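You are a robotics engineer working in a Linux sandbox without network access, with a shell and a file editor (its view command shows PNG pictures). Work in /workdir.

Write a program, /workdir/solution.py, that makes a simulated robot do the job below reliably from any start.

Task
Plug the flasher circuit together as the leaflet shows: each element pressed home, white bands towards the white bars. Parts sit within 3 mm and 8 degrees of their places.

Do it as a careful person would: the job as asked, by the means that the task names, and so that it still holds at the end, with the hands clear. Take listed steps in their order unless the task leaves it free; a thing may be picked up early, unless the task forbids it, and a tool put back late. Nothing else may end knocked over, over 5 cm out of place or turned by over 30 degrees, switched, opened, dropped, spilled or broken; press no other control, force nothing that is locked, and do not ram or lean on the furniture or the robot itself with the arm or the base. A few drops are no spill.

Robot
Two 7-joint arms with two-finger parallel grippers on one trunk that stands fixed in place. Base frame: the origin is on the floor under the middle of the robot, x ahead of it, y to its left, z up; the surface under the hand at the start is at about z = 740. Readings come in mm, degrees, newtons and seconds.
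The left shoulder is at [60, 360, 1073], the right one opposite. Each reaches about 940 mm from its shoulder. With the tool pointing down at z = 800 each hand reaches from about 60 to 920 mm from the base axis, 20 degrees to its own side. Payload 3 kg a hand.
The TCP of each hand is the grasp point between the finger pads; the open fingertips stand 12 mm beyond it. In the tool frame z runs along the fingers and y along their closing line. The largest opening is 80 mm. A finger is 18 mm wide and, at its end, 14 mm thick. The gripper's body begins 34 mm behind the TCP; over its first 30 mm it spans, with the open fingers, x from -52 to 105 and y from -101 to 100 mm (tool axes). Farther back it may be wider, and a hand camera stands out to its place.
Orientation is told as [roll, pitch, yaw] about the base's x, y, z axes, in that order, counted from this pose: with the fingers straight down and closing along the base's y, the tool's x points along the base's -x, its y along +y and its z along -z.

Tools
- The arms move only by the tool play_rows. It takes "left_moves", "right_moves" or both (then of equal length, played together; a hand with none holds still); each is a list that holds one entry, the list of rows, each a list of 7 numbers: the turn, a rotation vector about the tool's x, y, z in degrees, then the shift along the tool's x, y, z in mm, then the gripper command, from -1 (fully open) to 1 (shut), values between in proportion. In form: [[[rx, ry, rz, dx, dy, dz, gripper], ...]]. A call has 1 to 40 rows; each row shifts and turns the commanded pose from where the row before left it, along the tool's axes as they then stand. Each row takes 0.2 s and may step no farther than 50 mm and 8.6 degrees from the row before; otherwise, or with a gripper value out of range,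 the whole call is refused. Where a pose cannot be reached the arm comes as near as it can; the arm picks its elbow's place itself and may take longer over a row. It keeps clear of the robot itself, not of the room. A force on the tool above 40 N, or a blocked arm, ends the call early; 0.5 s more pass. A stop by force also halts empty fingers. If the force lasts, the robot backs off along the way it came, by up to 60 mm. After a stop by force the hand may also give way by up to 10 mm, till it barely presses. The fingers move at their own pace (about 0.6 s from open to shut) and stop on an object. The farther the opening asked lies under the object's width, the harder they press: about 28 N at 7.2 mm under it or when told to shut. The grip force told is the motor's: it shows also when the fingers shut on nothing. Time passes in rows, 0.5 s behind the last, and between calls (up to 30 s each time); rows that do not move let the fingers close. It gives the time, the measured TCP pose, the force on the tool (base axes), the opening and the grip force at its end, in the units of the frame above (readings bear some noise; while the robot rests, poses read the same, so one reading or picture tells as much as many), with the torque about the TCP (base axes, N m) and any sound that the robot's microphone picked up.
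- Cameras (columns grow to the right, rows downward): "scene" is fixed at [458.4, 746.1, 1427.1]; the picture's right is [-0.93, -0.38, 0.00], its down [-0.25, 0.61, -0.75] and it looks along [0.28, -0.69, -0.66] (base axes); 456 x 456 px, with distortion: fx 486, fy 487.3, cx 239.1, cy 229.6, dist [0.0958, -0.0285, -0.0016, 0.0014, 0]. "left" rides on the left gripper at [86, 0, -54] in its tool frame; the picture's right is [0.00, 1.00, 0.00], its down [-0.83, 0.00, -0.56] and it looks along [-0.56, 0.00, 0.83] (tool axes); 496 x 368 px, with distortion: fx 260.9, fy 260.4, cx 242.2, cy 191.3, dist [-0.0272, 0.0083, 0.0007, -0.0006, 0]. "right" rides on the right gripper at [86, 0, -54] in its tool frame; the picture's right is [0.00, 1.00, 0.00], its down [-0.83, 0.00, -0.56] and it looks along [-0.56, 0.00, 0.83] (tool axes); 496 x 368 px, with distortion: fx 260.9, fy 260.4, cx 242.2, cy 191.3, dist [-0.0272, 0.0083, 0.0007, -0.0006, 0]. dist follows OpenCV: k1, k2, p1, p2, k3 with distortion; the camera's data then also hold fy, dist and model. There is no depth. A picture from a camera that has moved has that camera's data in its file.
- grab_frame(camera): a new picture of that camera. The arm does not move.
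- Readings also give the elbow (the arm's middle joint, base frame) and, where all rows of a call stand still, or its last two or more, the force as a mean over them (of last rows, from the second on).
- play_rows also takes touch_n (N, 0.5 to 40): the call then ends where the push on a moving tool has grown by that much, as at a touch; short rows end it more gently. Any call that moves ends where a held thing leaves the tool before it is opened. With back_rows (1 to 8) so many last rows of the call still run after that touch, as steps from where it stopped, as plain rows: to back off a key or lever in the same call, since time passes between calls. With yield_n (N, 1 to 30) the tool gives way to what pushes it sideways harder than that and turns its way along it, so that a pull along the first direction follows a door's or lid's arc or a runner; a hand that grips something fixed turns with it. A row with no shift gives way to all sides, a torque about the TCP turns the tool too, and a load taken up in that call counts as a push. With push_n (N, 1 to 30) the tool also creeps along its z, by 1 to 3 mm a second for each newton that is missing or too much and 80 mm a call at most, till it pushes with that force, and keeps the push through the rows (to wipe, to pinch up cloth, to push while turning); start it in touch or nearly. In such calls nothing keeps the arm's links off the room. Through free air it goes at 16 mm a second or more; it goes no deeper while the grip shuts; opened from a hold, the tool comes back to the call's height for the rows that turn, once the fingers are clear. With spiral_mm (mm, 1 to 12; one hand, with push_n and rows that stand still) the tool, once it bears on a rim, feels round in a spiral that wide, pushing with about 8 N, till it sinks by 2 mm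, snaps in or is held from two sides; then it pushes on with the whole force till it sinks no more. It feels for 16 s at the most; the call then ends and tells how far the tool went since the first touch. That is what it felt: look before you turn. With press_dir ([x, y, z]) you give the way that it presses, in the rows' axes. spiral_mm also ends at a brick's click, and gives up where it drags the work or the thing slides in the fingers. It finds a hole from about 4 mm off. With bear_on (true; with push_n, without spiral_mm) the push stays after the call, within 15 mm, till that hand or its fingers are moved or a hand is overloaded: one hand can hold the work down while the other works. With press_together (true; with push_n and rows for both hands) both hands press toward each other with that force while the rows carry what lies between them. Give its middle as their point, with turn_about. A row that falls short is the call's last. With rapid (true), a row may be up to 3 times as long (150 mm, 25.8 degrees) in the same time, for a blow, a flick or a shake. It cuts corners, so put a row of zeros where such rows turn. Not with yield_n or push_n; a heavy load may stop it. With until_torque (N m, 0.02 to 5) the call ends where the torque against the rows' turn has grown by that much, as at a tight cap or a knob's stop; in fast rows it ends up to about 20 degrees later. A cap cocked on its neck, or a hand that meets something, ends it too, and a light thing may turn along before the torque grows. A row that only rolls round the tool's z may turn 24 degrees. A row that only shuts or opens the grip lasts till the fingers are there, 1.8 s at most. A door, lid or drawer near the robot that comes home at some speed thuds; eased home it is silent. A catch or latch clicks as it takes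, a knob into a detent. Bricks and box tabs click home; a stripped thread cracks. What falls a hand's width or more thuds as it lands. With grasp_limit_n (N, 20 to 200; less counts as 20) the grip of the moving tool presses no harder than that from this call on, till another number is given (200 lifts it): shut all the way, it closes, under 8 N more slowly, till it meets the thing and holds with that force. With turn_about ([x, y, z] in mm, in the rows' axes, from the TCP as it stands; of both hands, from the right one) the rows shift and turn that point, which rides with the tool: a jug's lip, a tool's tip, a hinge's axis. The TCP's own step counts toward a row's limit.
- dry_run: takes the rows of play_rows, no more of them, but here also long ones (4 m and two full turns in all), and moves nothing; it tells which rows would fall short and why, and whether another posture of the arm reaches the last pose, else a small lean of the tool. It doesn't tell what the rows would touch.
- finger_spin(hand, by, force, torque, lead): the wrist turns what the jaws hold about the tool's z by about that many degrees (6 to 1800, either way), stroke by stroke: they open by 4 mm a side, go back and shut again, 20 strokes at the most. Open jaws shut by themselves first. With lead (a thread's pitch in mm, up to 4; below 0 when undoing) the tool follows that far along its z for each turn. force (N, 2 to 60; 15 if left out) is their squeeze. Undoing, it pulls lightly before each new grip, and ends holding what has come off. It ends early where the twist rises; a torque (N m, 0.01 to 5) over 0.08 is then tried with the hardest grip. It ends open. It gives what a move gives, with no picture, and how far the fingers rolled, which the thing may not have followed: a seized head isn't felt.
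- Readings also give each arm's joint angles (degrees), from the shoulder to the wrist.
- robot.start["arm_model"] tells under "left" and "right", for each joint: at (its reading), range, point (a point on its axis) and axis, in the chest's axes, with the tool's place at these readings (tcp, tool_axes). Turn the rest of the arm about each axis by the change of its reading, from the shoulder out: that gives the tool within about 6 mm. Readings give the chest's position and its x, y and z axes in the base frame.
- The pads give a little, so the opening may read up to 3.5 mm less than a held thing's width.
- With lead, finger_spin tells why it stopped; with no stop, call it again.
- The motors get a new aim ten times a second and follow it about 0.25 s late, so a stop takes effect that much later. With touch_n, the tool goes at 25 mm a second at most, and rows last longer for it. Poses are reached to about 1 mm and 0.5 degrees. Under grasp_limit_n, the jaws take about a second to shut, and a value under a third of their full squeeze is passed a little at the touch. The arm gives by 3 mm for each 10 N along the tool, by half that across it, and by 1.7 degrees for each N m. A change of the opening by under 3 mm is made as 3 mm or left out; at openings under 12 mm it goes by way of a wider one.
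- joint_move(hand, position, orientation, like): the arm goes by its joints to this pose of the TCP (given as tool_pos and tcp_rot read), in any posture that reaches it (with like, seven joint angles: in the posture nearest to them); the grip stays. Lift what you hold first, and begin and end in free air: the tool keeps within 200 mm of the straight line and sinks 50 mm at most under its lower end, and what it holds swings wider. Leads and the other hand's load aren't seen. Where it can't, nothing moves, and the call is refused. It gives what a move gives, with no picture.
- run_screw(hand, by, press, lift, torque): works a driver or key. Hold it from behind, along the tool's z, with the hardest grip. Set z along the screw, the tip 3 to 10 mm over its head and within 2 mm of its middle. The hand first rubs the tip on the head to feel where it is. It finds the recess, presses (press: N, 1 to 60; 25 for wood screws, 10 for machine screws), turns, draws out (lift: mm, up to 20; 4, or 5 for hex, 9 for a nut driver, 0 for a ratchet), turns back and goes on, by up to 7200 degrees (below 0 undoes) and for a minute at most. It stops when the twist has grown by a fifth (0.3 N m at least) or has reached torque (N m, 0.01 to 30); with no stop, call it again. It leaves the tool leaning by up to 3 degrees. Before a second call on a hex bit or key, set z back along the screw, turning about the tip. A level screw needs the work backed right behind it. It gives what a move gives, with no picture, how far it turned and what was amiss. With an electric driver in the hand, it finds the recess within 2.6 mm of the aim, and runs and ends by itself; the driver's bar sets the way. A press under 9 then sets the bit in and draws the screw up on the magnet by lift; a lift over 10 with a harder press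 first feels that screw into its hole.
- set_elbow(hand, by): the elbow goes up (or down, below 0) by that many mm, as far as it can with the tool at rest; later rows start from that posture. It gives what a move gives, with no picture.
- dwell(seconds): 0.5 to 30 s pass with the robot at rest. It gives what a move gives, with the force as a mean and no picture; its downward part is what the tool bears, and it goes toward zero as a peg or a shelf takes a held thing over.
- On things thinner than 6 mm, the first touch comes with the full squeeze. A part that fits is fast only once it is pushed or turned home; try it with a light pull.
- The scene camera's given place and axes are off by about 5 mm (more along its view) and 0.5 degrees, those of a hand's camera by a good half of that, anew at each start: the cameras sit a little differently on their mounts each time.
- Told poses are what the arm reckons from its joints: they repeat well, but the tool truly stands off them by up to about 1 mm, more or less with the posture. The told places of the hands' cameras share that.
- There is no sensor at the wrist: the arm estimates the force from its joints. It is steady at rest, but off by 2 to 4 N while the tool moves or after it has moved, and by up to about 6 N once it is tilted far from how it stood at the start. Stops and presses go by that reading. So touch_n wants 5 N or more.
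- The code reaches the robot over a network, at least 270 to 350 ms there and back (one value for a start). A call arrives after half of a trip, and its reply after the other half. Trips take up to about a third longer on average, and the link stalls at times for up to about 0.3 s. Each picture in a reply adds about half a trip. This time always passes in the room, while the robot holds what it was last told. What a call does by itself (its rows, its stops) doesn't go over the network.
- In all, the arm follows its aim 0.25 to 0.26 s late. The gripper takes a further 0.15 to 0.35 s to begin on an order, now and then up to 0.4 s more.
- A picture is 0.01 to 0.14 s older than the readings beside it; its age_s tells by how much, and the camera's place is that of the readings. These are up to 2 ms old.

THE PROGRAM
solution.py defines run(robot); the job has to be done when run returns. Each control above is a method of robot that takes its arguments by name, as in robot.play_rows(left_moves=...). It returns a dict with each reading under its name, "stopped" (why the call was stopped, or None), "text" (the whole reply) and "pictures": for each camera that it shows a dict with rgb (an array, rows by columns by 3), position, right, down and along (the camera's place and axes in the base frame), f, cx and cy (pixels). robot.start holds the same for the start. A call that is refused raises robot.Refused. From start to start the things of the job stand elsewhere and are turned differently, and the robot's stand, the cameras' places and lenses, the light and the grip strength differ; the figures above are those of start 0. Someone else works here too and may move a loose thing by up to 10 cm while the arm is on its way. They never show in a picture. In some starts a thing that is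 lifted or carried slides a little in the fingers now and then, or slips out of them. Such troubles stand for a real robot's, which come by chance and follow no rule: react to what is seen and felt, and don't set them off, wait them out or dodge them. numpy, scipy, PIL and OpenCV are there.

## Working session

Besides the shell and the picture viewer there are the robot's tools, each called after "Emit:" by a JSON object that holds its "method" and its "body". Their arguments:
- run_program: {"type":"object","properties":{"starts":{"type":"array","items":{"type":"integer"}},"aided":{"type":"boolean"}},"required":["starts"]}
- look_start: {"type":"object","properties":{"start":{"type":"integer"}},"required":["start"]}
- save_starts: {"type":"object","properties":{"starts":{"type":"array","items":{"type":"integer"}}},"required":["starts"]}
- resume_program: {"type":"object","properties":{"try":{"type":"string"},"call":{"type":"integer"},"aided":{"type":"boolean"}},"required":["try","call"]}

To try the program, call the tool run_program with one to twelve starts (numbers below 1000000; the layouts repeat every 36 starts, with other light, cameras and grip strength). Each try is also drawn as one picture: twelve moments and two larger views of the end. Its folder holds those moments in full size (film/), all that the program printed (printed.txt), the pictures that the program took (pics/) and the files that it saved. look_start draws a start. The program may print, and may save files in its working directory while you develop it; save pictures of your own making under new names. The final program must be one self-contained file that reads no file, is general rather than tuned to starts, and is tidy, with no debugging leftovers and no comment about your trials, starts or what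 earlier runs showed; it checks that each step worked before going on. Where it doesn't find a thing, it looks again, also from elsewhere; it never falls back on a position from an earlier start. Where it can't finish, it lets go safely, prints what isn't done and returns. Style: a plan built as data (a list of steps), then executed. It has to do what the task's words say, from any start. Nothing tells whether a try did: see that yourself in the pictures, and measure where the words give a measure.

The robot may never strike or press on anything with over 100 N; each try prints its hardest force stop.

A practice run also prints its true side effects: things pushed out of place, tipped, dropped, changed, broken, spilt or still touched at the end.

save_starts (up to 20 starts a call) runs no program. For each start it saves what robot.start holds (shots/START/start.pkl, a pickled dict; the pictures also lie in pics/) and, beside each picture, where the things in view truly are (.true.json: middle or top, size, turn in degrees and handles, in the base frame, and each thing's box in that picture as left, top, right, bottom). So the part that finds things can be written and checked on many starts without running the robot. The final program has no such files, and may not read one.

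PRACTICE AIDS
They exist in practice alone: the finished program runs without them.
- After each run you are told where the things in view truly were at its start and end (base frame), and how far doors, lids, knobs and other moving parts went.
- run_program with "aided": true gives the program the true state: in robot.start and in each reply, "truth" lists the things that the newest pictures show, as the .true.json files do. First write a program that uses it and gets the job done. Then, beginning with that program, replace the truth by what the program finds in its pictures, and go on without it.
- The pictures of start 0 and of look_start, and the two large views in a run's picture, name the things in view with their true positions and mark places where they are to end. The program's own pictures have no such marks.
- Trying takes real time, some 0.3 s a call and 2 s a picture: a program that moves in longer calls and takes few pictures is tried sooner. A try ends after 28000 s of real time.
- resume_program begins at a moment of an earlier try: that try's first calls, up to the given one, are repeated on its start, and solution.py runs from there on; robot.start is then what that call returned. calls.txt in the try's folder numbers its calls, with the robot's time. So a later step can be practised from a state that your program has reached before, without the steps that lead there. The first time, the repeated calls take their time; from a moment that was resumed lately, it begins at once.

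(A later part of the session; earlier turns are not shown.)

```bash
cd /workdir; cat src/60_job.py
```

```text
# ---------------------------------------------------------------- the job

# Looks for the left hand (mirrored for the right): a point in the board's frame, the distance, the tool's orientation.
BOARD_LOOKS = [((-20, 20, 0), 210, (-30, 5, 0)), ((-30, 40, 0), 210, (0, 5, 45)), ((-30, 20, 0), 200, (0, -20, 0)),
               ((-10, 20, 0), 230, (0, 10, -10)), ((-30, 30, 0), 170, (0, 8, -80))]
TABLE_LOOKS = [((110, 80, MAT), 270, (0, 0, -15)), ((100, 270, MAT), 270, (0, 5, 0)), ((50, 270, MAT), 260, (0, 5, -70)),
               ((-50, 280, MAT), 260, (0, 22, 0)), ((-120, 270, MAT), 260, (0, 10, 60)), ((-200, 260, MAT), 260, (0, 25, 0)),
               ((-200, 70, MAT), 260, (0, 25, 0)), ((-180, 90, MAT), 260, (0, 10, -80))]
CORNER_SPOTS = [(170, 230), (170, -230), (140, 0), (60, 330), (60, -330), (-90, 330), (-90, -330), (0, 170), (0, -170),
                (0, 0), (-230, 0), (-250, 250), (-250, -250)]

# How far an element may have strayed (mm and degrees): as it lies, in the fingers (tool axes), in its seat.
LYING, HELD, SEATED = np.array([[4, 4, 0.4, 0.7, 0.7, 6], [4, 0.4, 4, 0.6, 8, 0.6], [1.5, 1.5, 2.5, 3, 3, 3]])
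HOVER = 45.0


class Surprise(Trouble):
    """The board does not look as it should."""


def place_of(step):
    _, x, y, yaw = LEAFLET[step]
    return shift(x, y, 0) @ turn(Z, yaw)


class Job:
    """What is known of the elements, and the steps that change it."""

    def __init__(self, robot):
        self.arms, self.board, self.planner = Arms(robot), None, None
        self.loose, self.seated, self.views, self.doubted = [], {}, [], set()
        self.holder, self.held, self.grasp = None, None, None

    # ------------------------------------------------------------ moving

    def parts(self, *but):
        return [part for part in self.loose + list(self.seated.values()) if part not in but]

    def nearby(self, part):
        return boxes_of(other for other in self.parts(part) if norm(other.at - part.at) < 200)

    def load(self, side):
        return inv(self.grasp.pose) @ self.held.kind.boxes if side == self.holder else np.zeros((0, 4, 4))

    def solids(self, side):
        """All that this hand has to stay clear of."""
        other = np.r_[self.arms.hand(OTHER[side]), self.arms.tool(OTHER[side]) @ self.load(OTHER[side])]
        if self.planner is None:
            return np.r_[other, [box(1500, 1500, (0, 850))]]
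        return np.r_[other, self.planner.fixed, boxes_of(self.parts())]

    def go(self, side, tool, q=None, alone=True):
        if alone:
            self.park(OTHER[side])
        if q is None:
            (q,), (strain,) = self.arms.chains[side].solve(tool)
            if not np.isfinite(strain):
                raise Trouble(f"out of the {side} arm's reach")
        self.arms.travel(side, tool, q, self.solids(side), self.load(side))

    def park(self, side):
        self.go(side, tool_pose((420, 440 * OUTWARD[side], 980), (0, 0, 0)), alone=False)

    def hover(self, side, tool, q):
        """Goes to this pose, or as near above it as leaves room for a swing."""
        self.park(OTHER[side])
        shape = np.r_[gripper(self.arms.gap(side)), self.load(side)]
        tools = np.array([shift(0, 0, up) @ tool for up in (0, 15, 30, 45, 60)])
        postures, reached = self.arms.chains[side].follow(np.tile(q, (len(tools), 1)), tools)
        best = (clearance(tools, shape, self.solids(side), 10.0) - 100 * ~reached).argmax()
        self.go(side, tools[best], postures[best])

    def release(self, side, opening):
        """Opens the fingers and draws them back."""
        self.arms.grip(side, min(80.0, opening))
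        if self.holder == side:
            self.holder = self.held = self.grasp = None
        self.arms.glide(side, self.arms.tool(side) @ shift(0, 0, -STROKE))

    # ------------------------------------------------------------ seeing

    def look(self, side):
        view = self.arms.look(side)
        even_out(view, self.board)
        return view

    def visit(self, side, lookouts):
        """The views from those of these tool poses (with their postures, if known) that can be reached."""
        views = []
        for tool, q in lookouts:
            try:
                self.go(side, tool, q)
                views.append(self.look(side))
            except Trouble as trouble:
                print(f"  a look is left out: {trouble}")
        return views

    def tour(self, side, looks):
        mirror = np.array([1, OUTWARD[side], 1])
        self.arms.grip(side, 80)
        return self.visit(side, [(aimed(apply(self.board, point * mirror), distance, rpy * mirror * OUTWARD[side]), None)
                                 for point, distance, rpy in looks])

    def close_ups(self, point, distance):
        """Three views of a point, from different directions."""
        obstacles = boxes_of(part for part in self.parts() if norm(part.at - point) > 15)
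        ways = {side: self.planner.lookouts(side, point, distance, obstacles, 3) for side in SIDES}
        side = min(SIDES, key=lambda side: ways[side][0] + abs(self.arms.tool(side)[1, 3]) / 300)
        return self.visit(side, ways[side][1])

    def missing(self):
        kinds = [kind for kind, *_ in LEAFLET]
        for part in self.parts() + [self.held] * (self.held is not None):
            kinds.remove(part.kind)
        return kinds

    def take_stock(self, views):
        """Forgets the elements that these views do not show where they were, and looks for all that are missing."""
        for part in list(self.loose):
            chosen = clear_views(views, part.at, np.r_[self.planner.fixed, self.nearby(part)])
            if len(chosen) >= 2:
                seen = refit(chosen, part, np.eye(3), LYING, self.board, self.nearby(part))
                if (seen.trust < 0.35 or not within(part.pose, seen.pose, 4.5, 10)) and part in self.loose:
                    self.examine(part)
        if views and self.missing():
            found = search(views, self.board, self.missing(), self.parts())
            self.loose += found
            for part in found:
                if part.score < CERTAIN or part.margin < 0.12:
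                    self.examine(part)

    def examine(self, part):
        """Fits a lying element afresh to close views, or forgets it if they do not show it. Gives the views."""
        views = self.close_ups(part.at, 165)
        if len(views) >= 2:
            seen = fit(views, part.kind, part.at, self.board, self.nearby(part), part.pose)
            part.pose, part.score, part.margin = seen.pose, seen.score, seen.margin
            if part.score < 0.36 or any(norm(other.at - part.at) < 12 for other in self.parts(part)):
                self.loose.remove(part)
        return views

    def survey(self):
        self.take_stock([view for side in SIDES for view in self.tour(side, TABLE_LOOKS + BOARD_LOOKS[2:4])])

    def comb(self):
        """Looks into every corner while an element is missing."""
        for x, y in CORNER_SPOTS:
            if self.missing():
                self.take_stock(self.close_ups(apply(self.board, np.array([x, y, MAT])), 190))

    def check_hold(self, views):
        """Learns from these views how the element sits in the fingers; tells whether it sits as a firm grasp should."""
        tool = views[0].tool
        expected, axes, slack = replace(self.held, pose=tool @ inv(self.grasp.pose)), tool[:3, :3], HELD
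        if len(views) == 1:
            # One view does not tell distance well, so along its line of sight the element is kept where it was.
            sight = unit(np.cross(axes[:, 1], expected.at - views[0].camera[:3, 3]))
            axes, slack = tool_axes(axes[:, 1], sight), HELD * [0.1, 1, 1, 1, 1, 1]
        seen = refit(views, expected, axes, slack, self.board, boxes_of(self.parts()))
        firm = seen.trust > 0.12 and seen.margin > -0.35 and (len(views) > 1 or within(expected.pose, seen.pose, 4.5, 14))
        self.grasp = replace(self.grasp, pose=inv(seen.pose) @ tool, rough=not firm)
        return firm

    def find_seat(self, view, step, seat):
        """Where the hand has to aim for this seat, by the sockets that its camera shows."""
        which, pixels = find_rings(view, self.board, 6.0)
        due = rings_due(view, self.board, np.r_[view.tool @ self.load(self.holder), boxes_of(self.parts())])
        lacking = np.setdiff1d(due, which)
        covered = (norm(SOCKETS[lacking] - place_of(step)[:3, 3]) < 11).any()
        if step not in self.doubted and (covered or len(lacking) > len(due) / 2):
            self.doubted.add(step)
            raise Surprise("the sockets are not to be seen where they should be")
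        return view.camera @ inv(register(view, self.board, which, pixels)) @ seat

    def check_seat(self, step, views):
        """Counts an element as loose again if these views, and then closer ones, show it out of its seat."""
        part = self.seated[step]

        def sits(views, mm, degrees):
            seen = refit(views, part, np.eye(3), SEATED, self.board, self.nearby(part))
            return seen.trust > 0.25 and within(part.pose, seen.pose, mm, degrees)

        if not (views and sits(views, 5, 10)):
            views = self.close_ups(part.at, 165)
            if len(views) >= 2 and not sits(views, 6, 15):
                self.loose.append(self.seated.pop(step))
                raise Trouble(f"the {part.kind.name} is not in its seat")

    # ------------------------------------------------------------ handling one element

    def still_held(self):
        if self.arms.gap(self.holder) < 4:
            raise Trouble(f"the {self.held.kind.name} is not in the fingers")

    def pick(self, part, option):
        side, grasp, arms = option.side, option.grasp, self.arms
        self.planner.tried.append(part.pose @ grasp.pose)
        arms.grip(side, option.opening)
        self.hover(side, part.pose @ grasp.pose @ shift(0, 0, -STROKE), option.q)
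        seen = refit([self.look(side)], part, np.eye(3), LYING, self.board, self.nearby(part))
        if seen.trust > 0.3 and seen.margin > -0.2 and within(part.pose, seen.pose, 7, 12):
            part.pose = seen.pose
        elif part not in self.doubted:
            self.doubted.add(part)
            raise Trouble(f"the {part.kind.name} does not lie as expected")
        self.doubted.discard(part)
        tool = part.pose @ grasp.pose
        if clearance(tool[None], bite(option.opening), np.r_[self.planner.fixed, self.nearby(part)])[0] < -0.7:
            raise Trouble(f"no room to grasp the {part.kind.name} so")
        arms.glide(side, tool @ shift(0, 0, -STROKE), tool, touch_n=8)
        if not within(arms.tool(side), tool, 3.5, 5):
            raise Trouble(f"the fingers did not get round the {part.kind.name}")
        gap = arms.grip(side, 0)
        self.loose.remove(part)
        self.holder, self.held = side, part
        self.grasp = replace(grasp, rough=grasp.rough or abs(gap + 0.6 - grasp.width) > 1.5)
        self.still_held()
        arms.glide(side, shift(0, 0, STROKE) @ tool, pace=15)
        self.still_held()

    def hand_over(self, grasp):
        giver, taker, arms = self.holder, OTHER[self.holder], self.arms
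        meeting = self.planner.meeting(giver, self.grasp, grasp, boxes_of(self.parts()))
        if meeting is None:
            raise Trouble("the hands find no way to meet")
        at, giver_q, taker_q = meeting
        self.go(giver, at @ self.grasp.pose, giver_q)
        self.still_held()
        arms.grip(taker, grasp.width + 10)
        ready = at @ grasp.pose @ shift(0, 0, -STROKE - 20)
        self.go(taker, ready, arms.chains[taker].follow(taker_q[None], ready[None])[0][0], alone=False)
        views = [self.look(giver), self.look(taker)]
        self.still_held()
        if not self.check_hold(views) or self.planner.takers(self.grasp, [grasp])[0] < 0.5:
            return
        tool = views[0].tool @ inv(self.grasp.pose) @ grasp.pose
        arms.glide(taker, tool @ shift(0, 0, -45))
        arms.glide(taker, tool, touch_n=8)
        if not within(arms.tool(taker), tool, 3, 5) or abs(arms.grip(taker, 0) + 0.6 - grasp.width) > 2:
            self.release(taker, grasp.width + 10)
            raise Trouble(f"the {taker} hand did not get hold of the {self.held.kind.name}")
        opening, self.holder, self.grasp = self.grasp.width + 9, taker, grasp
        self.release(giver, opening)
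        self.park(giver)
        self.still_held()

    def lay(self, option):
        side, part, arms = self.holder, self.held, self.arms
        tool = option.pose @ self.grasp.pose
        self.hover(side, shift(0, 0, HOVER) @ tool, option.q)
        self.still_held()
        arms.glide(side, shift(0, 0, HOVER) @ tool, tool, touch_n=7)
        self.still_held()
        part.pose = shift(0, 0, self.board[2, 3] + TABLE - lowest(option.pose, part.kind.boxes)) @ option.pose
        self.release(side, max(option.opening, arms.gap(side) + 8))
        self.loose.append(part)
        seen = refit([self.look(side)], part, np.eye(3), LYING, self.board, self.nearby(part))
        if seen.trust > 0.6 and seen.margin > 0.1 and abs(part.pose[2, 1]) > 0.99 and within(part.pose, seen.pose, 5, 10):
            part.pose = seen.pose
        else:
            self.examine(part)
            if part not in self.loose:
                raise Trouble(f"the {part.kind.name} did not stay where it was laid")

    def press(self, tool, spiral):
        """Feels the pins into their sockets and presses on to this tool pose; tells whether the element went home."""
        side, arms = self.holder, self.arms
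        for force, width in ((22, spiral), (30, 1)):
            arms.play(side, np.zeros((3, 6)), push_n=force, spiral_mm=width, press_dir=(-tool[2, :3]).tolist())
            off = (arms.tool(side) - tool)[:3, 3]
            if "snap" in str(arms.state.get("heard")):
                return True
            if off[2] > PIN - 4:
                break
        return off[2] < 1.5 and norm(off[:2]) < 4

    def plug(self, option, step):
        side, arms, kind = self.holder, self.arms, self.held.kind
        self.hover(side, shift(0, 0, HOVER) @ option.pose @ self.grasp.pose, option.q)
        for spiral in (3, 5):
            self.still_held()
            view = self.look(side)
            if not (self.check_hold([view]) and self.planner.plugs(side, kind, place_of(step), [self.grasp], boxes_of(self.parts()), 0.0)):
                return
            tool = self.find_seat(view, step, option.pose) @ self.grasp.pose
            arms.glide(side, shift(0, 0, HOVER) @ tool, shift(0, 0, PIN + 9) @ tool)
            self.still_held()
            arms.glide(side, shift(0, 0, PIN + 2.5) @ tool, touch_n=8)
            self.still_held()
            if self.press(tool, spiral):
                self.held.pose, self.seated[step] = option.pose, self.held
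                self.release(side, option.opening)
                self.check_seat(step, [self.look(side)])
                return self.planner.tried.clear()
            arms.glide(side, shift(0, 0, HOVER) @ tool, pace=12)
        raise Trouble(f"the {kind.name} does not go home")

    def carry(self, errand, step):
        """Makes the cheapest next move with the held element, till it is out of the hands."""
        actions = {"pass": self.hand_over, "lay": self.lay, "plug": lambda option: self.plug(option, step)}
        for _ in range(5):
            moves = errand.onward(self.holder, self.grasp, self.held.pose)[1]
            if not moves:
                break
            move, how = moves[0]
            actions[move](how)
            if self.held is None:
                return
        raise Trouble(f"no way on with the {self.held.kind.name}")

    def put_down(self):
        """Lays whatever is held on the free table."""
        self.grasp = replace(self.grasp, rough=True)
        options = [option for spot in self.planner.free_spots(self.parts())[:24:8]
                   for option in self.planner.lays(self.holder, self.held.kind, self.grasp, spot, boxes_of(self.parts()))]
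        if not options:
            raise Trouble(f"no place to lay the {self.held.kind.name} down")
        self.lay(min(options, key=lambda option: option.cost))

    def free_the_hands(self):
        """Gets both hands away from whatever they are near, and empty."""
        arms = self.arms
        if self.held is not None and arms.gap(self.holder) < 4:
            self.holder = self.held = self.grasp = None
        for side in sorted(SIDES, key=lambda side: side == self.holder):
            tool = arms.tool(side)
            if side == self.holder:
                if tool[2, 3] < self.board[2, 3] + 50:
                    arms.glide(side, shift(0, 0, HOVER) @ tool, pace=12)
                self.put_down()
            elif clearance(tool[None], gripper(arms.gap(side)), self.solids(side), 25.0)[0] < 12:
                self.release(side, arms.gap(side) + 8 * (arms.openings[side] == 0))

    def recover(self, part, trouble):
        """After a trouble: frees the hands, and finds out anew how things lie."""
        near = part.at if self.holder is None else self.arms.tool(self.holder)[:3, 3]
        handled = self.held is not None
        self.free_the_hands()
        if part in self.loose and not handled:
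            self.take_stock(self.examine(part))
        if self.missing():
            self.take_stock(self.close_ups(np.r_[near[:2], self.board[2, 3] + MAT], 250))
        if self.missing() or isinstance(trouble, Surprise):
            self.survey()

    def attempt(self, part, errand, moves, step=None):
        """Picks the element up and carries it on; whatever happens, ends with empty hands."""
        print(f"  {part.kind.name}, {moves[0][1].side} hand: {', '.join(move for move, _ in moves)}")
        try:
            self.pick(part, moves[0][1])
            self.carry(errand, step)
        except Trouble as trouble:
            for _ in range(3):
                print(f"  {trouble}")
                try:
                    return self.recover(part, trouble)
                except Trouble as another:
                    trouble = another
            raise trouble

    def set_aside(self, part):
        """Moves an element to the free table; tells whether there was a way."""
        errand = Errand(self.planner, part.kind, None, self.parts(part))
        moves = errand.route(part)[1]
        if moves:
            self.attempt(part, errand, moves)
        return bool(moves)

    def in_the_way(self, part, cost, step):
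        """The other loose elements that should be moved before this one goes to its place."""
        place = (self.board @ place_of(step))[:3, 3]
        for other in sorted(self.loose, key=lambda other: min(norm(other.at - part.at), norm(other.at - place)))[:5]:
            if other is not part:
                if norm(other.at - place) < 55 and (abs(apply(inv(self.board), other.at)[:2]) < (105, 147)).all():
                    yield other
                elif cost > 12 and Errand(self.planner, part.kind, place_of(step), self.parts(part, other)).route(part)[0] < cost - 2:
                    yield other

    # ------------------------------------------------------------ the plan's steps

    def find_the_board(self):
        views = []
        for x, y in ((540, 200), (600, 120), (480, 280)):
            for side in SIDES:
                self.go(side, tool_pose((x, y * OUTWARD[side], 1000), (0, 0, -25 * OUTWARD[side])), alone=False)
                views.append((side, self.arms.look(side)))
            self.board = find_board([view for _, view in views[-2:]])
            if self.board is not None:
                self.planner, self.views = Planner(self.arms.chains, self.board), views
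                return
        raise Trouble("the board is not to be seen")

    def calibrate_cameras(self):
        arms, shots, others = self.arms, self.views, []
        for side in SIDES:
            shots += [(side, view) for view in self.tour(side, BOARD_LOOKS)]
            others += [(side, view) for view in self.tour(side, TABLE_LOOKS)]
        self.board, arms.mounts, arms.offsets = calibrate(shots, self.board)
        self.planner, self.views = Planner(arms.chains, self.board), [view for _, view in shots + others]
        for side, view in shots + others:
            view.tool = shift(arms.offsets[side]) @ view.tool
            view.camera = view.tool @ arms.mounts[side]
            even_out(view, self.board)

    def find_the_elements(self):
        self.take_stock(self.views)
        self.views = []
        self.comb()

    def make_room(self):
        """Sets aside the elements that the growing circuit would shut in."""
        for part in list(self.loose):
            if part in self.loose and (abs(apply(inv(self.board), part.at)[:2]) < (210, 260)).all():
                last = max(k for k, (kind, *_) in enumerate(LEAFLET) if kind is part.kind)
                built = [Part(LEAFLET[k][0], self.planner.seats(LEAFLET[k][0], place_of(k))[0]) for k in range(last)]
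                later = Errand(self.planner, part.kind, None, built).route(part)[0]
                if later > 10.5 and Errand(self.planner, part.kind, None, self.parts(part)).route(part)[0] < later - 1:
                    self.set_aside(part)

    def place(self, step):
        kind = LEAFLET[step][0]
        for _ in range(10):
            if step in self.seated:
                return
            for look in (self.survey, self.comb):
                if all(part.kind is not kind for part in self.loose):
                    look()
            routes = []
            for part in self.loose:
                if part.kind is kind:
                    errand = Errand(self.planner, kind, place_of(step), self.parts(part))
                    routes.append((*errand.route(part), part, errand))
            if not routes:
                raise Trouble(f"no {kind.name} is to be seen")
            cost, moves, part, errand = min(routes, key=lambda route: route[0])
            if not any(self.set_aside(other) for other in self.in_the_way(part, cost, step)):
                if moves:
                    self.attempt(part, errand, moves, step)
                else:
                    self.planner.tried.append(part.pose)
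                    self.take_stock(self.examine(part))
        if step not in self.seated:
            raise Trouble(f"the {kind.name} could not be plugged in")

    def check_the_circuit(self):
        views = [view for side in SIDES for view in self.tour(side, BOARD_LOOKS[1:4])]
        for step, part in list(self.seated.items()):
            try:
                self.check_seat(step, clear_views(views, part.at + 8 * Z, self.nearby(part)))
            except Trouble as trouble:
                print(f"  {trouble}")
                self.recover(part, trouble)

    def withdraw(self):
        try:
            if self.planner is not None:
                self.free_the_hands()
        finally:
            if self.held is not None:
                self.arms.glide(self.holder, shift(0, 0, -250) @ self.arms.tool(self.holder), touch_n=7)
                self.release(self.holder, self.arms.gap(self.holder) + 10)
            for side in SIDES:
                self.park(side)


# The plan: each entry holds a step and its arguments. The job cannot go on without the steps that prepare it.
PREPARATION = [(Job.find_the_board,), (Job.calibrate_cameras,)]
PLUGGING = [(Job.place, step) for step in range(len(LEAFLET))]
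PLAN = [*PREPARATION, (Job.find_the_elements,), (Job.make_room,), *PLUGGING, (Job.check_the_circuit,), *PLUGGING]


def carry_out(job, action, *arguments):
    """Runs one step of the plan; tells whether it worked."""
    try:
        action(job, *arguments)
    except Trouble as trouble:
        print(f"Step {action.__name__} failed: {trouble}")
        return False
    return True


def run(robot):
    job = Job(robot)
    for entry in PLAN:
        if not carry_out(job, *entry) and (entry in PREPARATION or job.held is not None):
            break
    carry_out(job, Job.withdraw)
    undone = [f"{kind.name} at ({x}, {y})" for step, (kind, x, y, _) in enumerate(LEAFLET) if step not in job.seated]
    print("Not done: " + ", ".join(undone) if undone else "All elements are plugged in.")
```

```bash
cd /workdir; cat src/50_arms.py
```

```text
# ---------------------------------------------------------------- moving the arms

class Arms:
    """The robot's controls, in calibrated poses."""
    DETOURS = ((0, 0), (60, 0), (0, 60), (60, 60), (130, 0), (0, 130), (130, 130))

    def __init__(self, robot):
        self.robot, self.state = robot, robot.start
        self.chains = {side: Chain(robot.start, side) for side in SIDES}
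        self.aims = {side: self.told(side) for side in SIDES}
        self.openings = dict.fromkeys(SIDES, 80.0)
        self.mounts, self.offsets = dict.fromkeys(SIDES, MOUNT), dict.fromkeys(SIDES, np.zeros(3))
        self.lens_shifts = {side: robot.start["pictures"][side]["position"] - (self.told(side) @ MOUNT)[:3, 3] for side in SIDES}

    def told(self, side):
        return tool_pose(self.state[side + "_tool_pos"], self.state[side + "_tcp_rot"])

    def tool(self, side):
        return shift(self.offsets[side]) @ self.told(side)

    def joints(self, side):
        return np.radians(self.state[side + "_joint angles"])

    def gap(self, side):
        return self.state[side + "_finger_gap"]

    def hand(self, side):
        return self.tool(side) @ gripper(self.gap(side))

    def look(self, side):
        view = View(self.robot.grab_frame(camera=side)["pictures"][side])
        view.tool = shift(self.offsets[side] - self.lens_shifts[side]) @ view.camera @ inv(MOUNT)
        view.camera = view.tool @ self.mounts[side]
        view.hands = np.r_[view.tool @ fingers(self.gap(side)), self.hand(OTHER[side])]
        return view

    def play(self, side, steps, **options):
        """Plays rows (shift, then turn); tells why they were stopped, if they were."""
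        rows = [[*map(float, step[3:]), *map(float, step[:3]), 1 - self.openings[side] / 40] for step in steps]
        try:
            self.state = self.robot.play_rows(**{side + "_moves": [rows]}, **options)
        except self.robot.Refused as refusal:
            raise Trouble(f"the {side} arm refused its rows: {refusal}") from None
        for step in steps:
            self.aims[side] = self.aims[side] @ nudge(step)
        if self.state["stopped"] or "push_n" in options or not within(self.aims[side], self.told(side), 6, 4):
            self.aims[side] = self.told(side)
        return self.state["stopped"]

    def glide(self, side, *goals, pace=25.0, **options):
        """Goes straight from goal to goal, at so many mm a row; tells why it was stopped, if it was."""
        steps, at = [], self.aims[side]
        for goal in goals:
            whole = difference(at, shift(-self.offsets[side]) @ goal)
            count = int(max(norm(whole[:3]) / pace, norm(whole[3:]) / 6)) + 1
            poses = [at @ nudge(whole * k / count) for k in range(count + 1)]
            steps += [difference(a, b) for a, b in zip(poses, poses[1:])]
            at = poses[-1]
        for first in range(0, len(steps), 40):
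            if self.play(side, steps[first:first + 40], **options):
                break
        return self.state["stopped"]

    def grip(self, side, opening):
        """Brings the fingers to this opening, or shuts them; gives the gap then read."""
        if opening and 1 < abs(opening - self.gap(side)) < 3.5:
            self.grip(side, opening + (8 if opening < 72 else -8))
        if not opening or abs(opening - self.gap(side)) > 1:
            self.openings[side] = float(opening)
            self.play(side, [np.zeros(6)])
        return self.gap(side)

    def swing(self, side, goal, q, splits=3):
        """Goes by the joints, in shorter legs if the robot finds no way for the whole; tells whether it got there."""
        aim = shift(-self.offsets[side]) @ goal
        rpy = Rotation.from_matrix(aim[:3, :3] @ DOWN).as_euler("xyz", degrees=True)
        try:
            self.state = self.robot.joint_move(hand=side, position=aim[:3, 3].tolist(), orientation=rpy.tolist(),
                                               like=np.degrees(q).tolist())
        except self.robot.Refused:
            if not splits:
                return False
            halfway = (self.joints(side) + q) / 2
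            return (self.swing(side, self.chains[side].forward(halfway[None])[0][0], halfway, splits - 1)
                    and self.swing(side, goal, q, splits - 1))
        self.aims[side] = self.told(side) if self.state["stopped"] else aim
        if self.state["stopped"]:
            raise Trouble(f"the {side} arm was stopped on its way: {self.state['stopped']}")
        return True

    def passable(self, side, start, end, shape, solids, margin):
        """Do the hand's shape and the arm stay clear between these postures, without swinging wide?"""
        chain, q = self.chains[side], np.linspace(start, end, 40)
        tools = chain.forward(q)[0]
        at = tools[:, :3, 3]
        way = np.cumsum(np.r_[0, norm(np.diff(apply(tools, 60 * np.eye(3)), axis=0)).max(1)])
        if norm(np.cross(at - at[0], unit(at[-1] - at[0]))).max() > 220:
            return False
        return all((room >= np.minimum(margin, np.minimum(room[0] + 0.1 * way, room[-1] + 0.1 * (way[-1] - way))) - 2).all()
                   for room in (clearance(tools, shape, solids, margin), chain.room(q, solids)))

    def raised(self, side, tool, q, height):
        """A pose and posture above these, and nearer to the shoulder if the arm is stretched; none if out of reach."""
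        chain = self.chains[side]
        inward = chain.points[0] - tool[:3, 3]
        tool = shift(height * (Z + 0.5 * unit(inward * [1, 1, 0]) * (norm(inward) > 650))) @ tool
        q, reached = chain.follow(q[None], tool[None])
        return [(tool, q[0])] if height and reached[0] else []

    def travel(self, side, goal, q, solids, load=()):
        """Goes to this pose and posture through free air, by way of higher poses where need be."""
        if within(self.tool(side), goal, 1.5, 1):
            return
        shape, refusals = np.r_[gripper(self.gap(side)), np.reshape(load, (-1, 4, 4))], 0
        hubs = np.array([tool_pose((500, y * OUTWARD[side], z), (0, 0, 0)) for y, z in ((200, 940), (330, 1040))])
        middles = [[]] + [[hub] for hub in zip(hubs, self.chains[side].solve(hubs)[0])]
        for margin, middle, (up, down) in product((25.0, 8.0), middles, self.DETOURS):
            route = self.raised(side, self.tool(side), self.joints(side), up) + middle + self.raised(side, goal, q, down) + [(goal, q)]
            postures = [self.joints(side)] + [posture for _, posture in route]
            if refusals < 3 and all(self.passable(side, a, b, shape, solids, margin) for a, b in zip(postures, postures[1:])):
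                if all(self.swing(side, *leg) for leg in route):
                    return
                refusals += 1
        raise Trouble(f"no clear way for the {side} arm")
```

```bash
cd /workdir; cat src/40_plan.py
```

```text
# ---------------------------------------------------------------- grasps

@dataclass(eq=False)
class Grasp:
    """The tool's pose in an element's frame. A rough grasp serves only to carry it to the free table."""
    pose: np.ndarray
    width: float
    flaw: float = 0.0
    rough: bool = False
    family: tuple = ()


def tool_axes(closing, approach):
    return np.array([np.cross(closing, approach), closing, approach]).T


@cache
def grasps_for(kind):
    """The firm ways to hold this kind: by its ends or by its sides."""
    half, out = kind.half, []
    pad = np.stack(np.meshgrid(np.arange(-8.5, 9), [0.0], np.arange(-9.5, 12)), -1).reshape(-1, 3)
    ways = [*product((0, 1), range(0, 360, 15), (1, -1), [0]), *product([1], (15, 30, 330, 345), (1, -1), [4.5])]
    for axis, angle, sign, height in ways:
        closing = np.eye(3)[axis]
        approach = turn(closing, angle)[:3, :3] @ -Z
        for back in np.arange(0, abs(approach) @ half + 7, 1.5):
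            G = pose(tool_axes(sign * closing, approach), height * Z - back * approach)
            area = (abs(apply(G, pad)) <= half).all(1).sum()
            if area >= 80 and clearance(G[None], PALM, kind.boxes)[0] > 2:
                flaw = 4 * max(0, 1 - area / 230) ** 2 + 0.01 * back
                out.append(Grasp(G, 2 * half[axis], flaw, family=(axis, angle, sign, height)))
    return out


@cache
def skin(kind):
    """Points all over an element, and the area that each stands for."""
    pins = [box((x - 1.8, x + 1.8), 1.8, (-kind.half[2] - PIN, -kind.half[2])) for x in kind.pins]
    points, areas = [], []
    for shape in [kind.body, *pins, *kind.boxes[2:]]:
        size = 2 * np.diag(shape)[:3]
        grid = np.array(list(product(*[np.linspace(-1, 1, 2 + int(s / 3)) for s in size])))
        grid = grid[abs(grid).max(1) == 1]
        points.append(apply(shape, grid))
        areas.append(np.full(len(grid), 2 * size @ np.roll(size, 1) / len(grid)))
    return np.float32(np.vstack(points)), np.float32(np.concatenate(areas))


def pinches(kind, poses):
    """For any tool poses in an element's frame: how wide it is between the fingers, and how poorly they would hold it."""
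    points, areas = skin(kind)
    x, y, z = np.moveaxis(apply(np.float32(inv(poses)), points), -1, 0)
    swept, padded = (abs(x) < 10.3) & (z < 13.3), (abs(x) < 8) & (z < 10.5) & (z > -10)
    reaches, touches, flaws = [], [], 0
    for out in (y, -y):
        reaches.append(np.where(swept, out, -20).max(1))
        weight = padded * areas * np.exp(np.minimum(out - reaches[-1][:, None], 0) / 1.5)
        area = weight.sum(1) + 1
        touches.append(np.c_[(weight * x).sum(1), (weight * z).sum(1)] / area[:, None])
        flaws = flaws + 60 / area + np.clip(touches[-1][:, 1] - 5, 0, None) / 4
    slant = norm(touches[0] - touches[1]) / np.maximum(reaches[0] + reaches[1], 5)
    flaws = flaws + (slant / 0.25) ** 2 + ((reaches[0] - reaches[1]) / 8) ** 2 + np.clip(-26 - z.min(1), 0, None)
    return 2 * np.clip(np.maximum(*reaches), 3, 36), flaws


def best_of_families(grasps, costs):
    """The indices of each family's cheapest grasp, cheapest first."""
    order = [k for k in np.argsort(costs) if np.isfinite(costs[k])]
    return sorted({grasps[k].family: k for k in order[::-1]}.values(), key=lambda k: costs[k])


def stacked(grasps):
    return np.array([g.pose for g in grasps]).reshape(-1, 4, 4), np.array([g.width for g in grasps]), np.array([g.flaw for g in grasps])


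def tilt(poses):
    return np.degrees(np.arccos(np.clip(-poses[..., 2, 2], -1, 1)))


# ---------------------------------------------------------------- planning

def aimed(target, distance, rpy):
    """The tool pose, so oriented, whose camera looks at the target from this distance."""
    camera = tool_pose((0, 0, 0), rpy) @ MOUNT
    return tool_pose(target - distance * camera[:3, 2] - camera[:3, 3], rpy)


@dataclass(eq=False)
class Option:
    """A way to hold an element at one pose: which hand, how, in what posture and opening, at what cost."""
    cost: float
    side: str
    grasp: Grasp
    pose: np.ndarray
    q: np.ndarray
    opening: float


class Planner:
    PASS, LAY = 2.0, 7.0

    def __init__(self, chains, board):
        self.chains, self.board, self.fixed = chains, board, board @ FIXED
        self.tried = []

    def repetition(self, tools):
        """How much picks at these tool poses resemble the ones that have led nowhere."""
        return sum(2.5 * np.exp(((tools[..., :3, :3] * tool[:3, :3]).sum((-1, -2)) - 3) / 0.15) * (norm((tools - tool)[..., :3, 3]) < 40)
                   for tool in self.tried)

    def options(self, side, grasps, poses, obstacles, least=1.5, plays=(10, 5)):
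        """Which of these grasps work on an element at these poses (one, or one each), with room to open."""
        G, widths, flaws = stacked(grasps)
        poses = np.broadcast_to(poses, G.shape)
        tools, chain = poses @ G, self.chains[side]
        costs, openings = np.full(len(G), np.inf), widths.copy()
        floors, walls = self.fixed[:2], np.r_[self.fixed[2:], obstacles]
        live = np.flatnonzero(tilt(tools) < 62)
        live = live[clearance(tools[live], gripper(widths[live] + plays[0]), floors, 3.0) >= least]
        for play in plays:
            room = clearance(tools[live], bite(widths[live] + play), walls, 6.0)
            cost = np.where(room >= least, flaws[live] + (1 - room / 6) ** 2 + 0.1 * (plays[0] - play), np.inf)
            openings[live] = np.where(cost < costs[live], widths[live] + play, openings[live])
            costs[live] = np.minimum(costs[live], cost)
        live = np.array(best_of_families(grasps, costs), int)
        if not len(live):
            return []
        q, strain = chain.solve(tools[live])
        for goal in (tools[live] @ shift(0, 0, -STROKE), shift(0, 0, STROKE) @ tools[live]):
            strain[~chain.follow(q, goal)[1]] = np.inf
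        strain[chain.room(q, self.fixed) < 8] = np.inf
        across = np.maximum(-OUTWARD[side] * tools[live, 1, 3] - 100, 0)
        costs = costs[live] + 1.5 * strain + (tilt(tools[live]) / 60) ** 2 + np.where(across > 200, np.inf, (across / 120) ** 2)
        return sorted((Option(c, side, grasps[k], poses[k], posture, openings[k])
                       for c, k, posture in zip(costs, live, q) if np.isfinite(c)), key=lambda option: option.cost)

    def picks(self, part, obstacles):
        return [option for side in SIDES for option in self.options(side, grasps_for(part.kind), part.pose, obstacles)]

    def makeshifts(self, side, part, obstacles):
        """Rough picks, found by trial, for an element that leaves no room for a firm one."""
        chain, solids, back = self.chains[side], np.r_[self.fixed, obstacles], inv(part.pose)
        if chain.overreach(pose(DOWN, part.at)[None])[0] > 110:
            return []

        def score(tools):
            widths, flaws = pinches(part.kind, back @ tools)
            room = clearance(tools, bite(widths + 5), solids, 5.0)
            return -(flaws + 2 * (1 - room / 5).clip(0, 1) ** 2 + 2 * (2 - room).clip(0) + (tilt(tools) / 50) ** 4
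                     + 0.3 * chain.overreach(tools).clip(0) + self.repetition(tools))

        rng, herds, count = np.random.default_rng(len(self.tried)), 8, 1600
        yaws = (np.arange(count) // (count // herds) + rng.random(count)) * 360 / herds
        tools = np.tile(np.eye(4), (count, 1, 1))
        tools[:, :3, :3] = Rotation.from_euler("zxy", np.c_[yaws, rng.normal(0, 18, (count, 2))], degrees=True).as_matrix() @ DOWN
        tools[:, :3, 3] = part.at + rng.normal(0, 3, (count, 3)) + 6 * Z
        tools, _ = evolve(score, tools.reshape(herds, -1, 4, 4), zip(np.geomspace(4, 0.4, 14), np.geomspace(12, 1.2, 14)), 50, rng)
        grasps = [Grasp(G, width, flaw, True, (k,)) for k, (G, width, flaw) in enumerate(zip(back @ tools, *pinches(part.kind, back @ tools))) if flaw < 12]
        return self.options(side, grasps, part.pose, obstacles, 0.6)

    def seats(self, kind, place):
        """The poses that an element may have in its place."""
        seat = self.board @ place @ shift(0, 0, kind.half[2])
        return [seat] if kind.banded else [seat, seat @ turn(Z, 180)]

    def plugs(self, side, kind, place, grasps, obstacles, least=2.0):
        firm = [g for g in grasps if not g.rough]
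        out = [option for seat in self.seats(kind, place) for option in self.options(side, firm, seat, obstacles, least, (9, 6))]
        for option in out:
            option.cost += (tilt(option.pose @ option.grasp.pose) / 45) ** 2 + 1.5 * (abs(option.grasp.pose[0, 1]) > 0.5)
        return sorted(out, key=lambda option: option.cost)

    def free_spots(self, parts):
        """Places on the bare table before the mat that both hands reach, best first."""
        front = apply(self.board, -150 * X)[0]
        spots = np.array([(x, y, self.board[2, 3] + TABLE) for x in np.arange(400, front - 55, 20) for y in range(-160, 161, 20)])
        room = np.min([norm((spots - part.at)[:, :2]) for part in parts] + [np.full(len(spots), 140)], 0)
        costs = (1 - room / 140) ** 2 * 6 + ((spots[:, 0] - 450) / 100) ** 2 + (spots[:, 1] / 200) ** 2
        return spots[np.argsort(costs)]

    def lays(self, side, kind, grasp, spot, obstacles, found=None):
        """Ways to lay a held element on its side at the spot; a rough hold may also set it down as it was found, or anyhow."""
        rests = [turn(X, 90), turn(X, -90)]
        if grasp.rough:
            rests += [pose(DOWN @ grasp.pose[:3, :3].T)] + ([] if found is None else [pose(found[:3, :3])])
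        poses = np.array([turn(Z, yaw) @ rest for rest in rests for yaw in range(0, 360, 30)])
        heights = 0.8 - lowest(poses, kind.boxes)
        drops = np.maximum(1.5 - lowest(poses @ grasp.pose, gripper(grasp.width + 14)) - heights, 0) * grasp.rough
        poses[:, :3, 3] = spot + np.outer(heights + drops, Z)
        copies = [replace(grasp, family=(k,)) for k in range(len(poses))]
        out = self.options(side, copies, poses, obstacles, 0.5, (14, 8))
        for option in out:
            option.cost += 3 * abs(option.pose[2, [0, 2]]).sum() + 0.2 * option.pose[0, 0] ** 2 + drops[option.grasp.family]
            option.grasp = grasp
        return sorted(out, key=lambda option: option.cost)

    def lookouts(self, side, point, distance, obstacles, count):
        """Tool poses and postures that show this point from directions that differ, and their cost."""
        chain, solids = self.chains[side], np.r_[self.fixed, obstacles]
        tools = np.array([aimed(point, distance + more, (0, pitch, yaw))
                          for more in (0, 50) for pitch in (-15, 0, 20) for yaw in range(-135, 136, 27)])
        q, strain = chain.solve(tools)
        eyes, spots = (tools @ MOUNT)[:, :3, 3], point + 7 * CORNERS + 4 * Z
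        hidden = np.array([(cast(eye, unit(spots - eye), solids)[0] < norm(point - eye) - 22).mean() for eye in eyes])
        costs = strain + 4 * hidden + norm(eyes - point) / 100 + np.maximum(-OUTWARD[side] * tools[:, 1, 3] - 100, 0) / 60
        costs[(clearance(tools, gripper(80.0), solids, 25.0) < 20) | (chain.room(q, self.fixed) < 25)] = np.inf
        chosen, total = [], 0.0
        for _ in range(count):
            k = costs.argmin()
            total += min(costs[k], 9)
            if np.isfinite(costs[k]):
                chosen.append((tools[k], q[k]))
                costs = costs + 3 * np.exp(-(norm(unit(eyes - point) - unit(eyes[k] - point)) / 0.45) ** 2)
        return total, sorted(chosen, key=lambda lookout: lookout[1][6])

    @staticmethod
    def takers(giver, grasps):
        """For each of these grasps: how far its hand stays from the giver's while they change over."""
        G, widths, _ = stacked(grasps)
        taker = np.concatenate([gripper(widths + 10, STROKE), fingers(widths)], -3)
        return clearance(G, taker, giver.pose @ np.r_[gripper(giver.width + 8, STROKE), fingers(giver.width)], 10.0)

    def meeting(self, side, giver, taker, obstacles):
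        """Where over the table one hand can give an element to the other: its pose and both postures."""
        a, b = -giver.pose[:3, 2], -taker.pose[:3, 2]
        apart = unit(a - b) * OUTWARD[side]
        up = unit(a + b + 0.01 * giver.pose[:3, 0])
        up = unit(up - apart * (up @ apart))
        level = pose(np.array([np.cross(apart, up), apart, up]))
        x = np.clip(self.board[0, 3] - 190, 450, 500)
        poses = np.array([shift(x, 0, self.board[2, 3] + height) @ turn(Z, yaw) @ turn(X, roll) @ turn(Y, pitch) @ level
                          for height in (90, 140) for yaw in (-30, 0, 30) for roll in (-20, 0, 20) for pitch in (-70, -40, -10, 20)])
        costs, postures, balls = (poses[:, 2, 3] - self.board[2, 3]) / 200, [], []
        solids = np.r_[self.fixed, obstacles]
        for hand, grasp in ((side, giver), (OTHER[side], taker)):
            chain, tools = self.chains[hand], poses @ grasp.pose
            q, strain = chain.solve(tools)
            strain[~chain.follow(q, tools @ shift(0, 0, -STROKE - 20))[1]] = np.inf
            strain[(clearance(tools, gripper(grasp.width + 10, STROKE), solids, 25.0) < 20) | (chain.room(q, self.fixed) < 30)] = np.inf
            costs += strain
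            postures.append(q)
            balls.append(chain.balls(q))
        (one, radii), (two, _) = balls
        apart = (norm(one[:, :, None] - two[:, None]) - radii[:, None] - radii).min((1, 2))
        costs += np.where(apart < 30, np.inf, np.maximum(1 - apart / 80, 0))
        best = costs.argmin()
        return (poses[best], postures[0][best], postures[1][best]) if np.isfinite(costs[best]) else None


class Errand:
    """Works out the cheapest way to bring an element of one kind from a hand into one place."""

    def __init__(self, planner, kind, place, parts):
        self.planner, self.kind, self.place = planner, kind, place
        self.obstacles, self.spot = boxes_of(parts), planner.free_spots(parts)[0]
        firm = [g for g in grasps_for(kind) if not g.rough]
        self.plugs = {side: [] if place is None else planner.plugs(side, kind, place, firm, self.obstacles) for side in SIDES}
        rest = shift(0, 0, kind.half[1]) @ turn(X, 90), shift(0, 0, kind.half[1]) @ turn(X, -90)
        firm = [g for g in firm if g.family[0] == 0 and any(tilt(r @ g.pose) < 46 and clearance((r @ g.pose)[None], gripper(g.width), [box(500, 500, (-50, 0))])[0] > 2 for r in rest)]
        self.layers = [firm[k] for k in best_of_families(firm, stacked(firm)[2])]

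    def direct(self, side, grasp):
        if self.place is None:
            return []
        return [(option.cost, [("plug", option)]) for option in self.planner.plugs(side, self.kind, self.place, [grasp], self.obstacles, 1.0)[:1]]

    def passed(self, side, grasp):
        """By way of the other hand."""
        plugs = self.plugs[OTHER[side]]
        room = self.planner.takers(grasp, [option.grasp for option in plugs])
        return [(Planner.PASS + option.cost + (1 - r / 10) ** 2, [("pass", option.grasp), ("plug", option)])
                for option, r in zip(plugs, room) if r >= 2]

    def laid(self, side, grasp, found):
        """By way of the free table, which is of little use to what already lies flat there."""
        idle = found is not None and abs(found[2, 1]) > 0.99 and norm(found[:3, 3] - self.spot) < 25 and not grasp.rough
        return [(Planner.LAY + 0.3 * option.cost + 4 * idle, [("lay", option)])
                for option in self.planner.lays(side, self.kind, grasp, self.spot, self.obstacles, found)[:1]]

    def roundabout(self, side, grasp):
        """By way of the other hand, which gives it back or lays it down."""
        out = []
        room = self.planner.takers(grasp, self.layers)
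        for k in np.argsort(-room)[:6]:
            if room[k] >= 2:
                taker = self.layers[k]
                ways = self.passed(OTHER[side], taker) or self.laid(OTHER[side], taker, None)
                out += [(cost + Planner.PASS + taker.flaw + (1 - room[k] / 10) ** 2, [("pass", taker)] + moves) for cost, moves in ways]
        return out

    def onward(self, side, grasp, found=None, limit=np.inf):
        """The cost and the moves from holding the element so; no moves if there is no way under the limit."""
        ways = [(limit, [])]
        if not grasp.rough:
            ways += self.direct(side, grasp) + self.passed(side, grasp)
        if min(cost for cost, _ in ways) > Planner.LAY:
            ways += self.laid(side, grasp, found)
        if min(cost for cost, _ in ways) > Planner.LAY + 2 and not grasp.rough:
            ways += self.roundabout(side, grasp)
        return min(ways, key=lambda way: way[0])

    def route(self, part):
        """The cost and the moves for a lying element; grasps like the ones tried before cost more."""
        best = np.inf, []
        for rough in (False, True):
            picks = ([pick for side in SIDES for pick in self.planner.makeshifts(side, part, self.obstacles)] if rough
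                     else self.planner.picks(part, self.obstacles))
            for pick in picks:
                pick.cost += self.planner.repetition(pick.pose @ pick.grasp.pose)
            for pick in sorted(picks, key=lambda option: option.cost)[:40]:
                if pick.cost < best[0]:
                    cost, moves = self.onward(pick.side, pick.grasp, part.pose, best[0] - pick.cost)
                    if moves:
                        best = pick.cost + cost, [("pick", pick)] + moves
            if best[0] < Planner.LAY + 4:
                break
        return best
```

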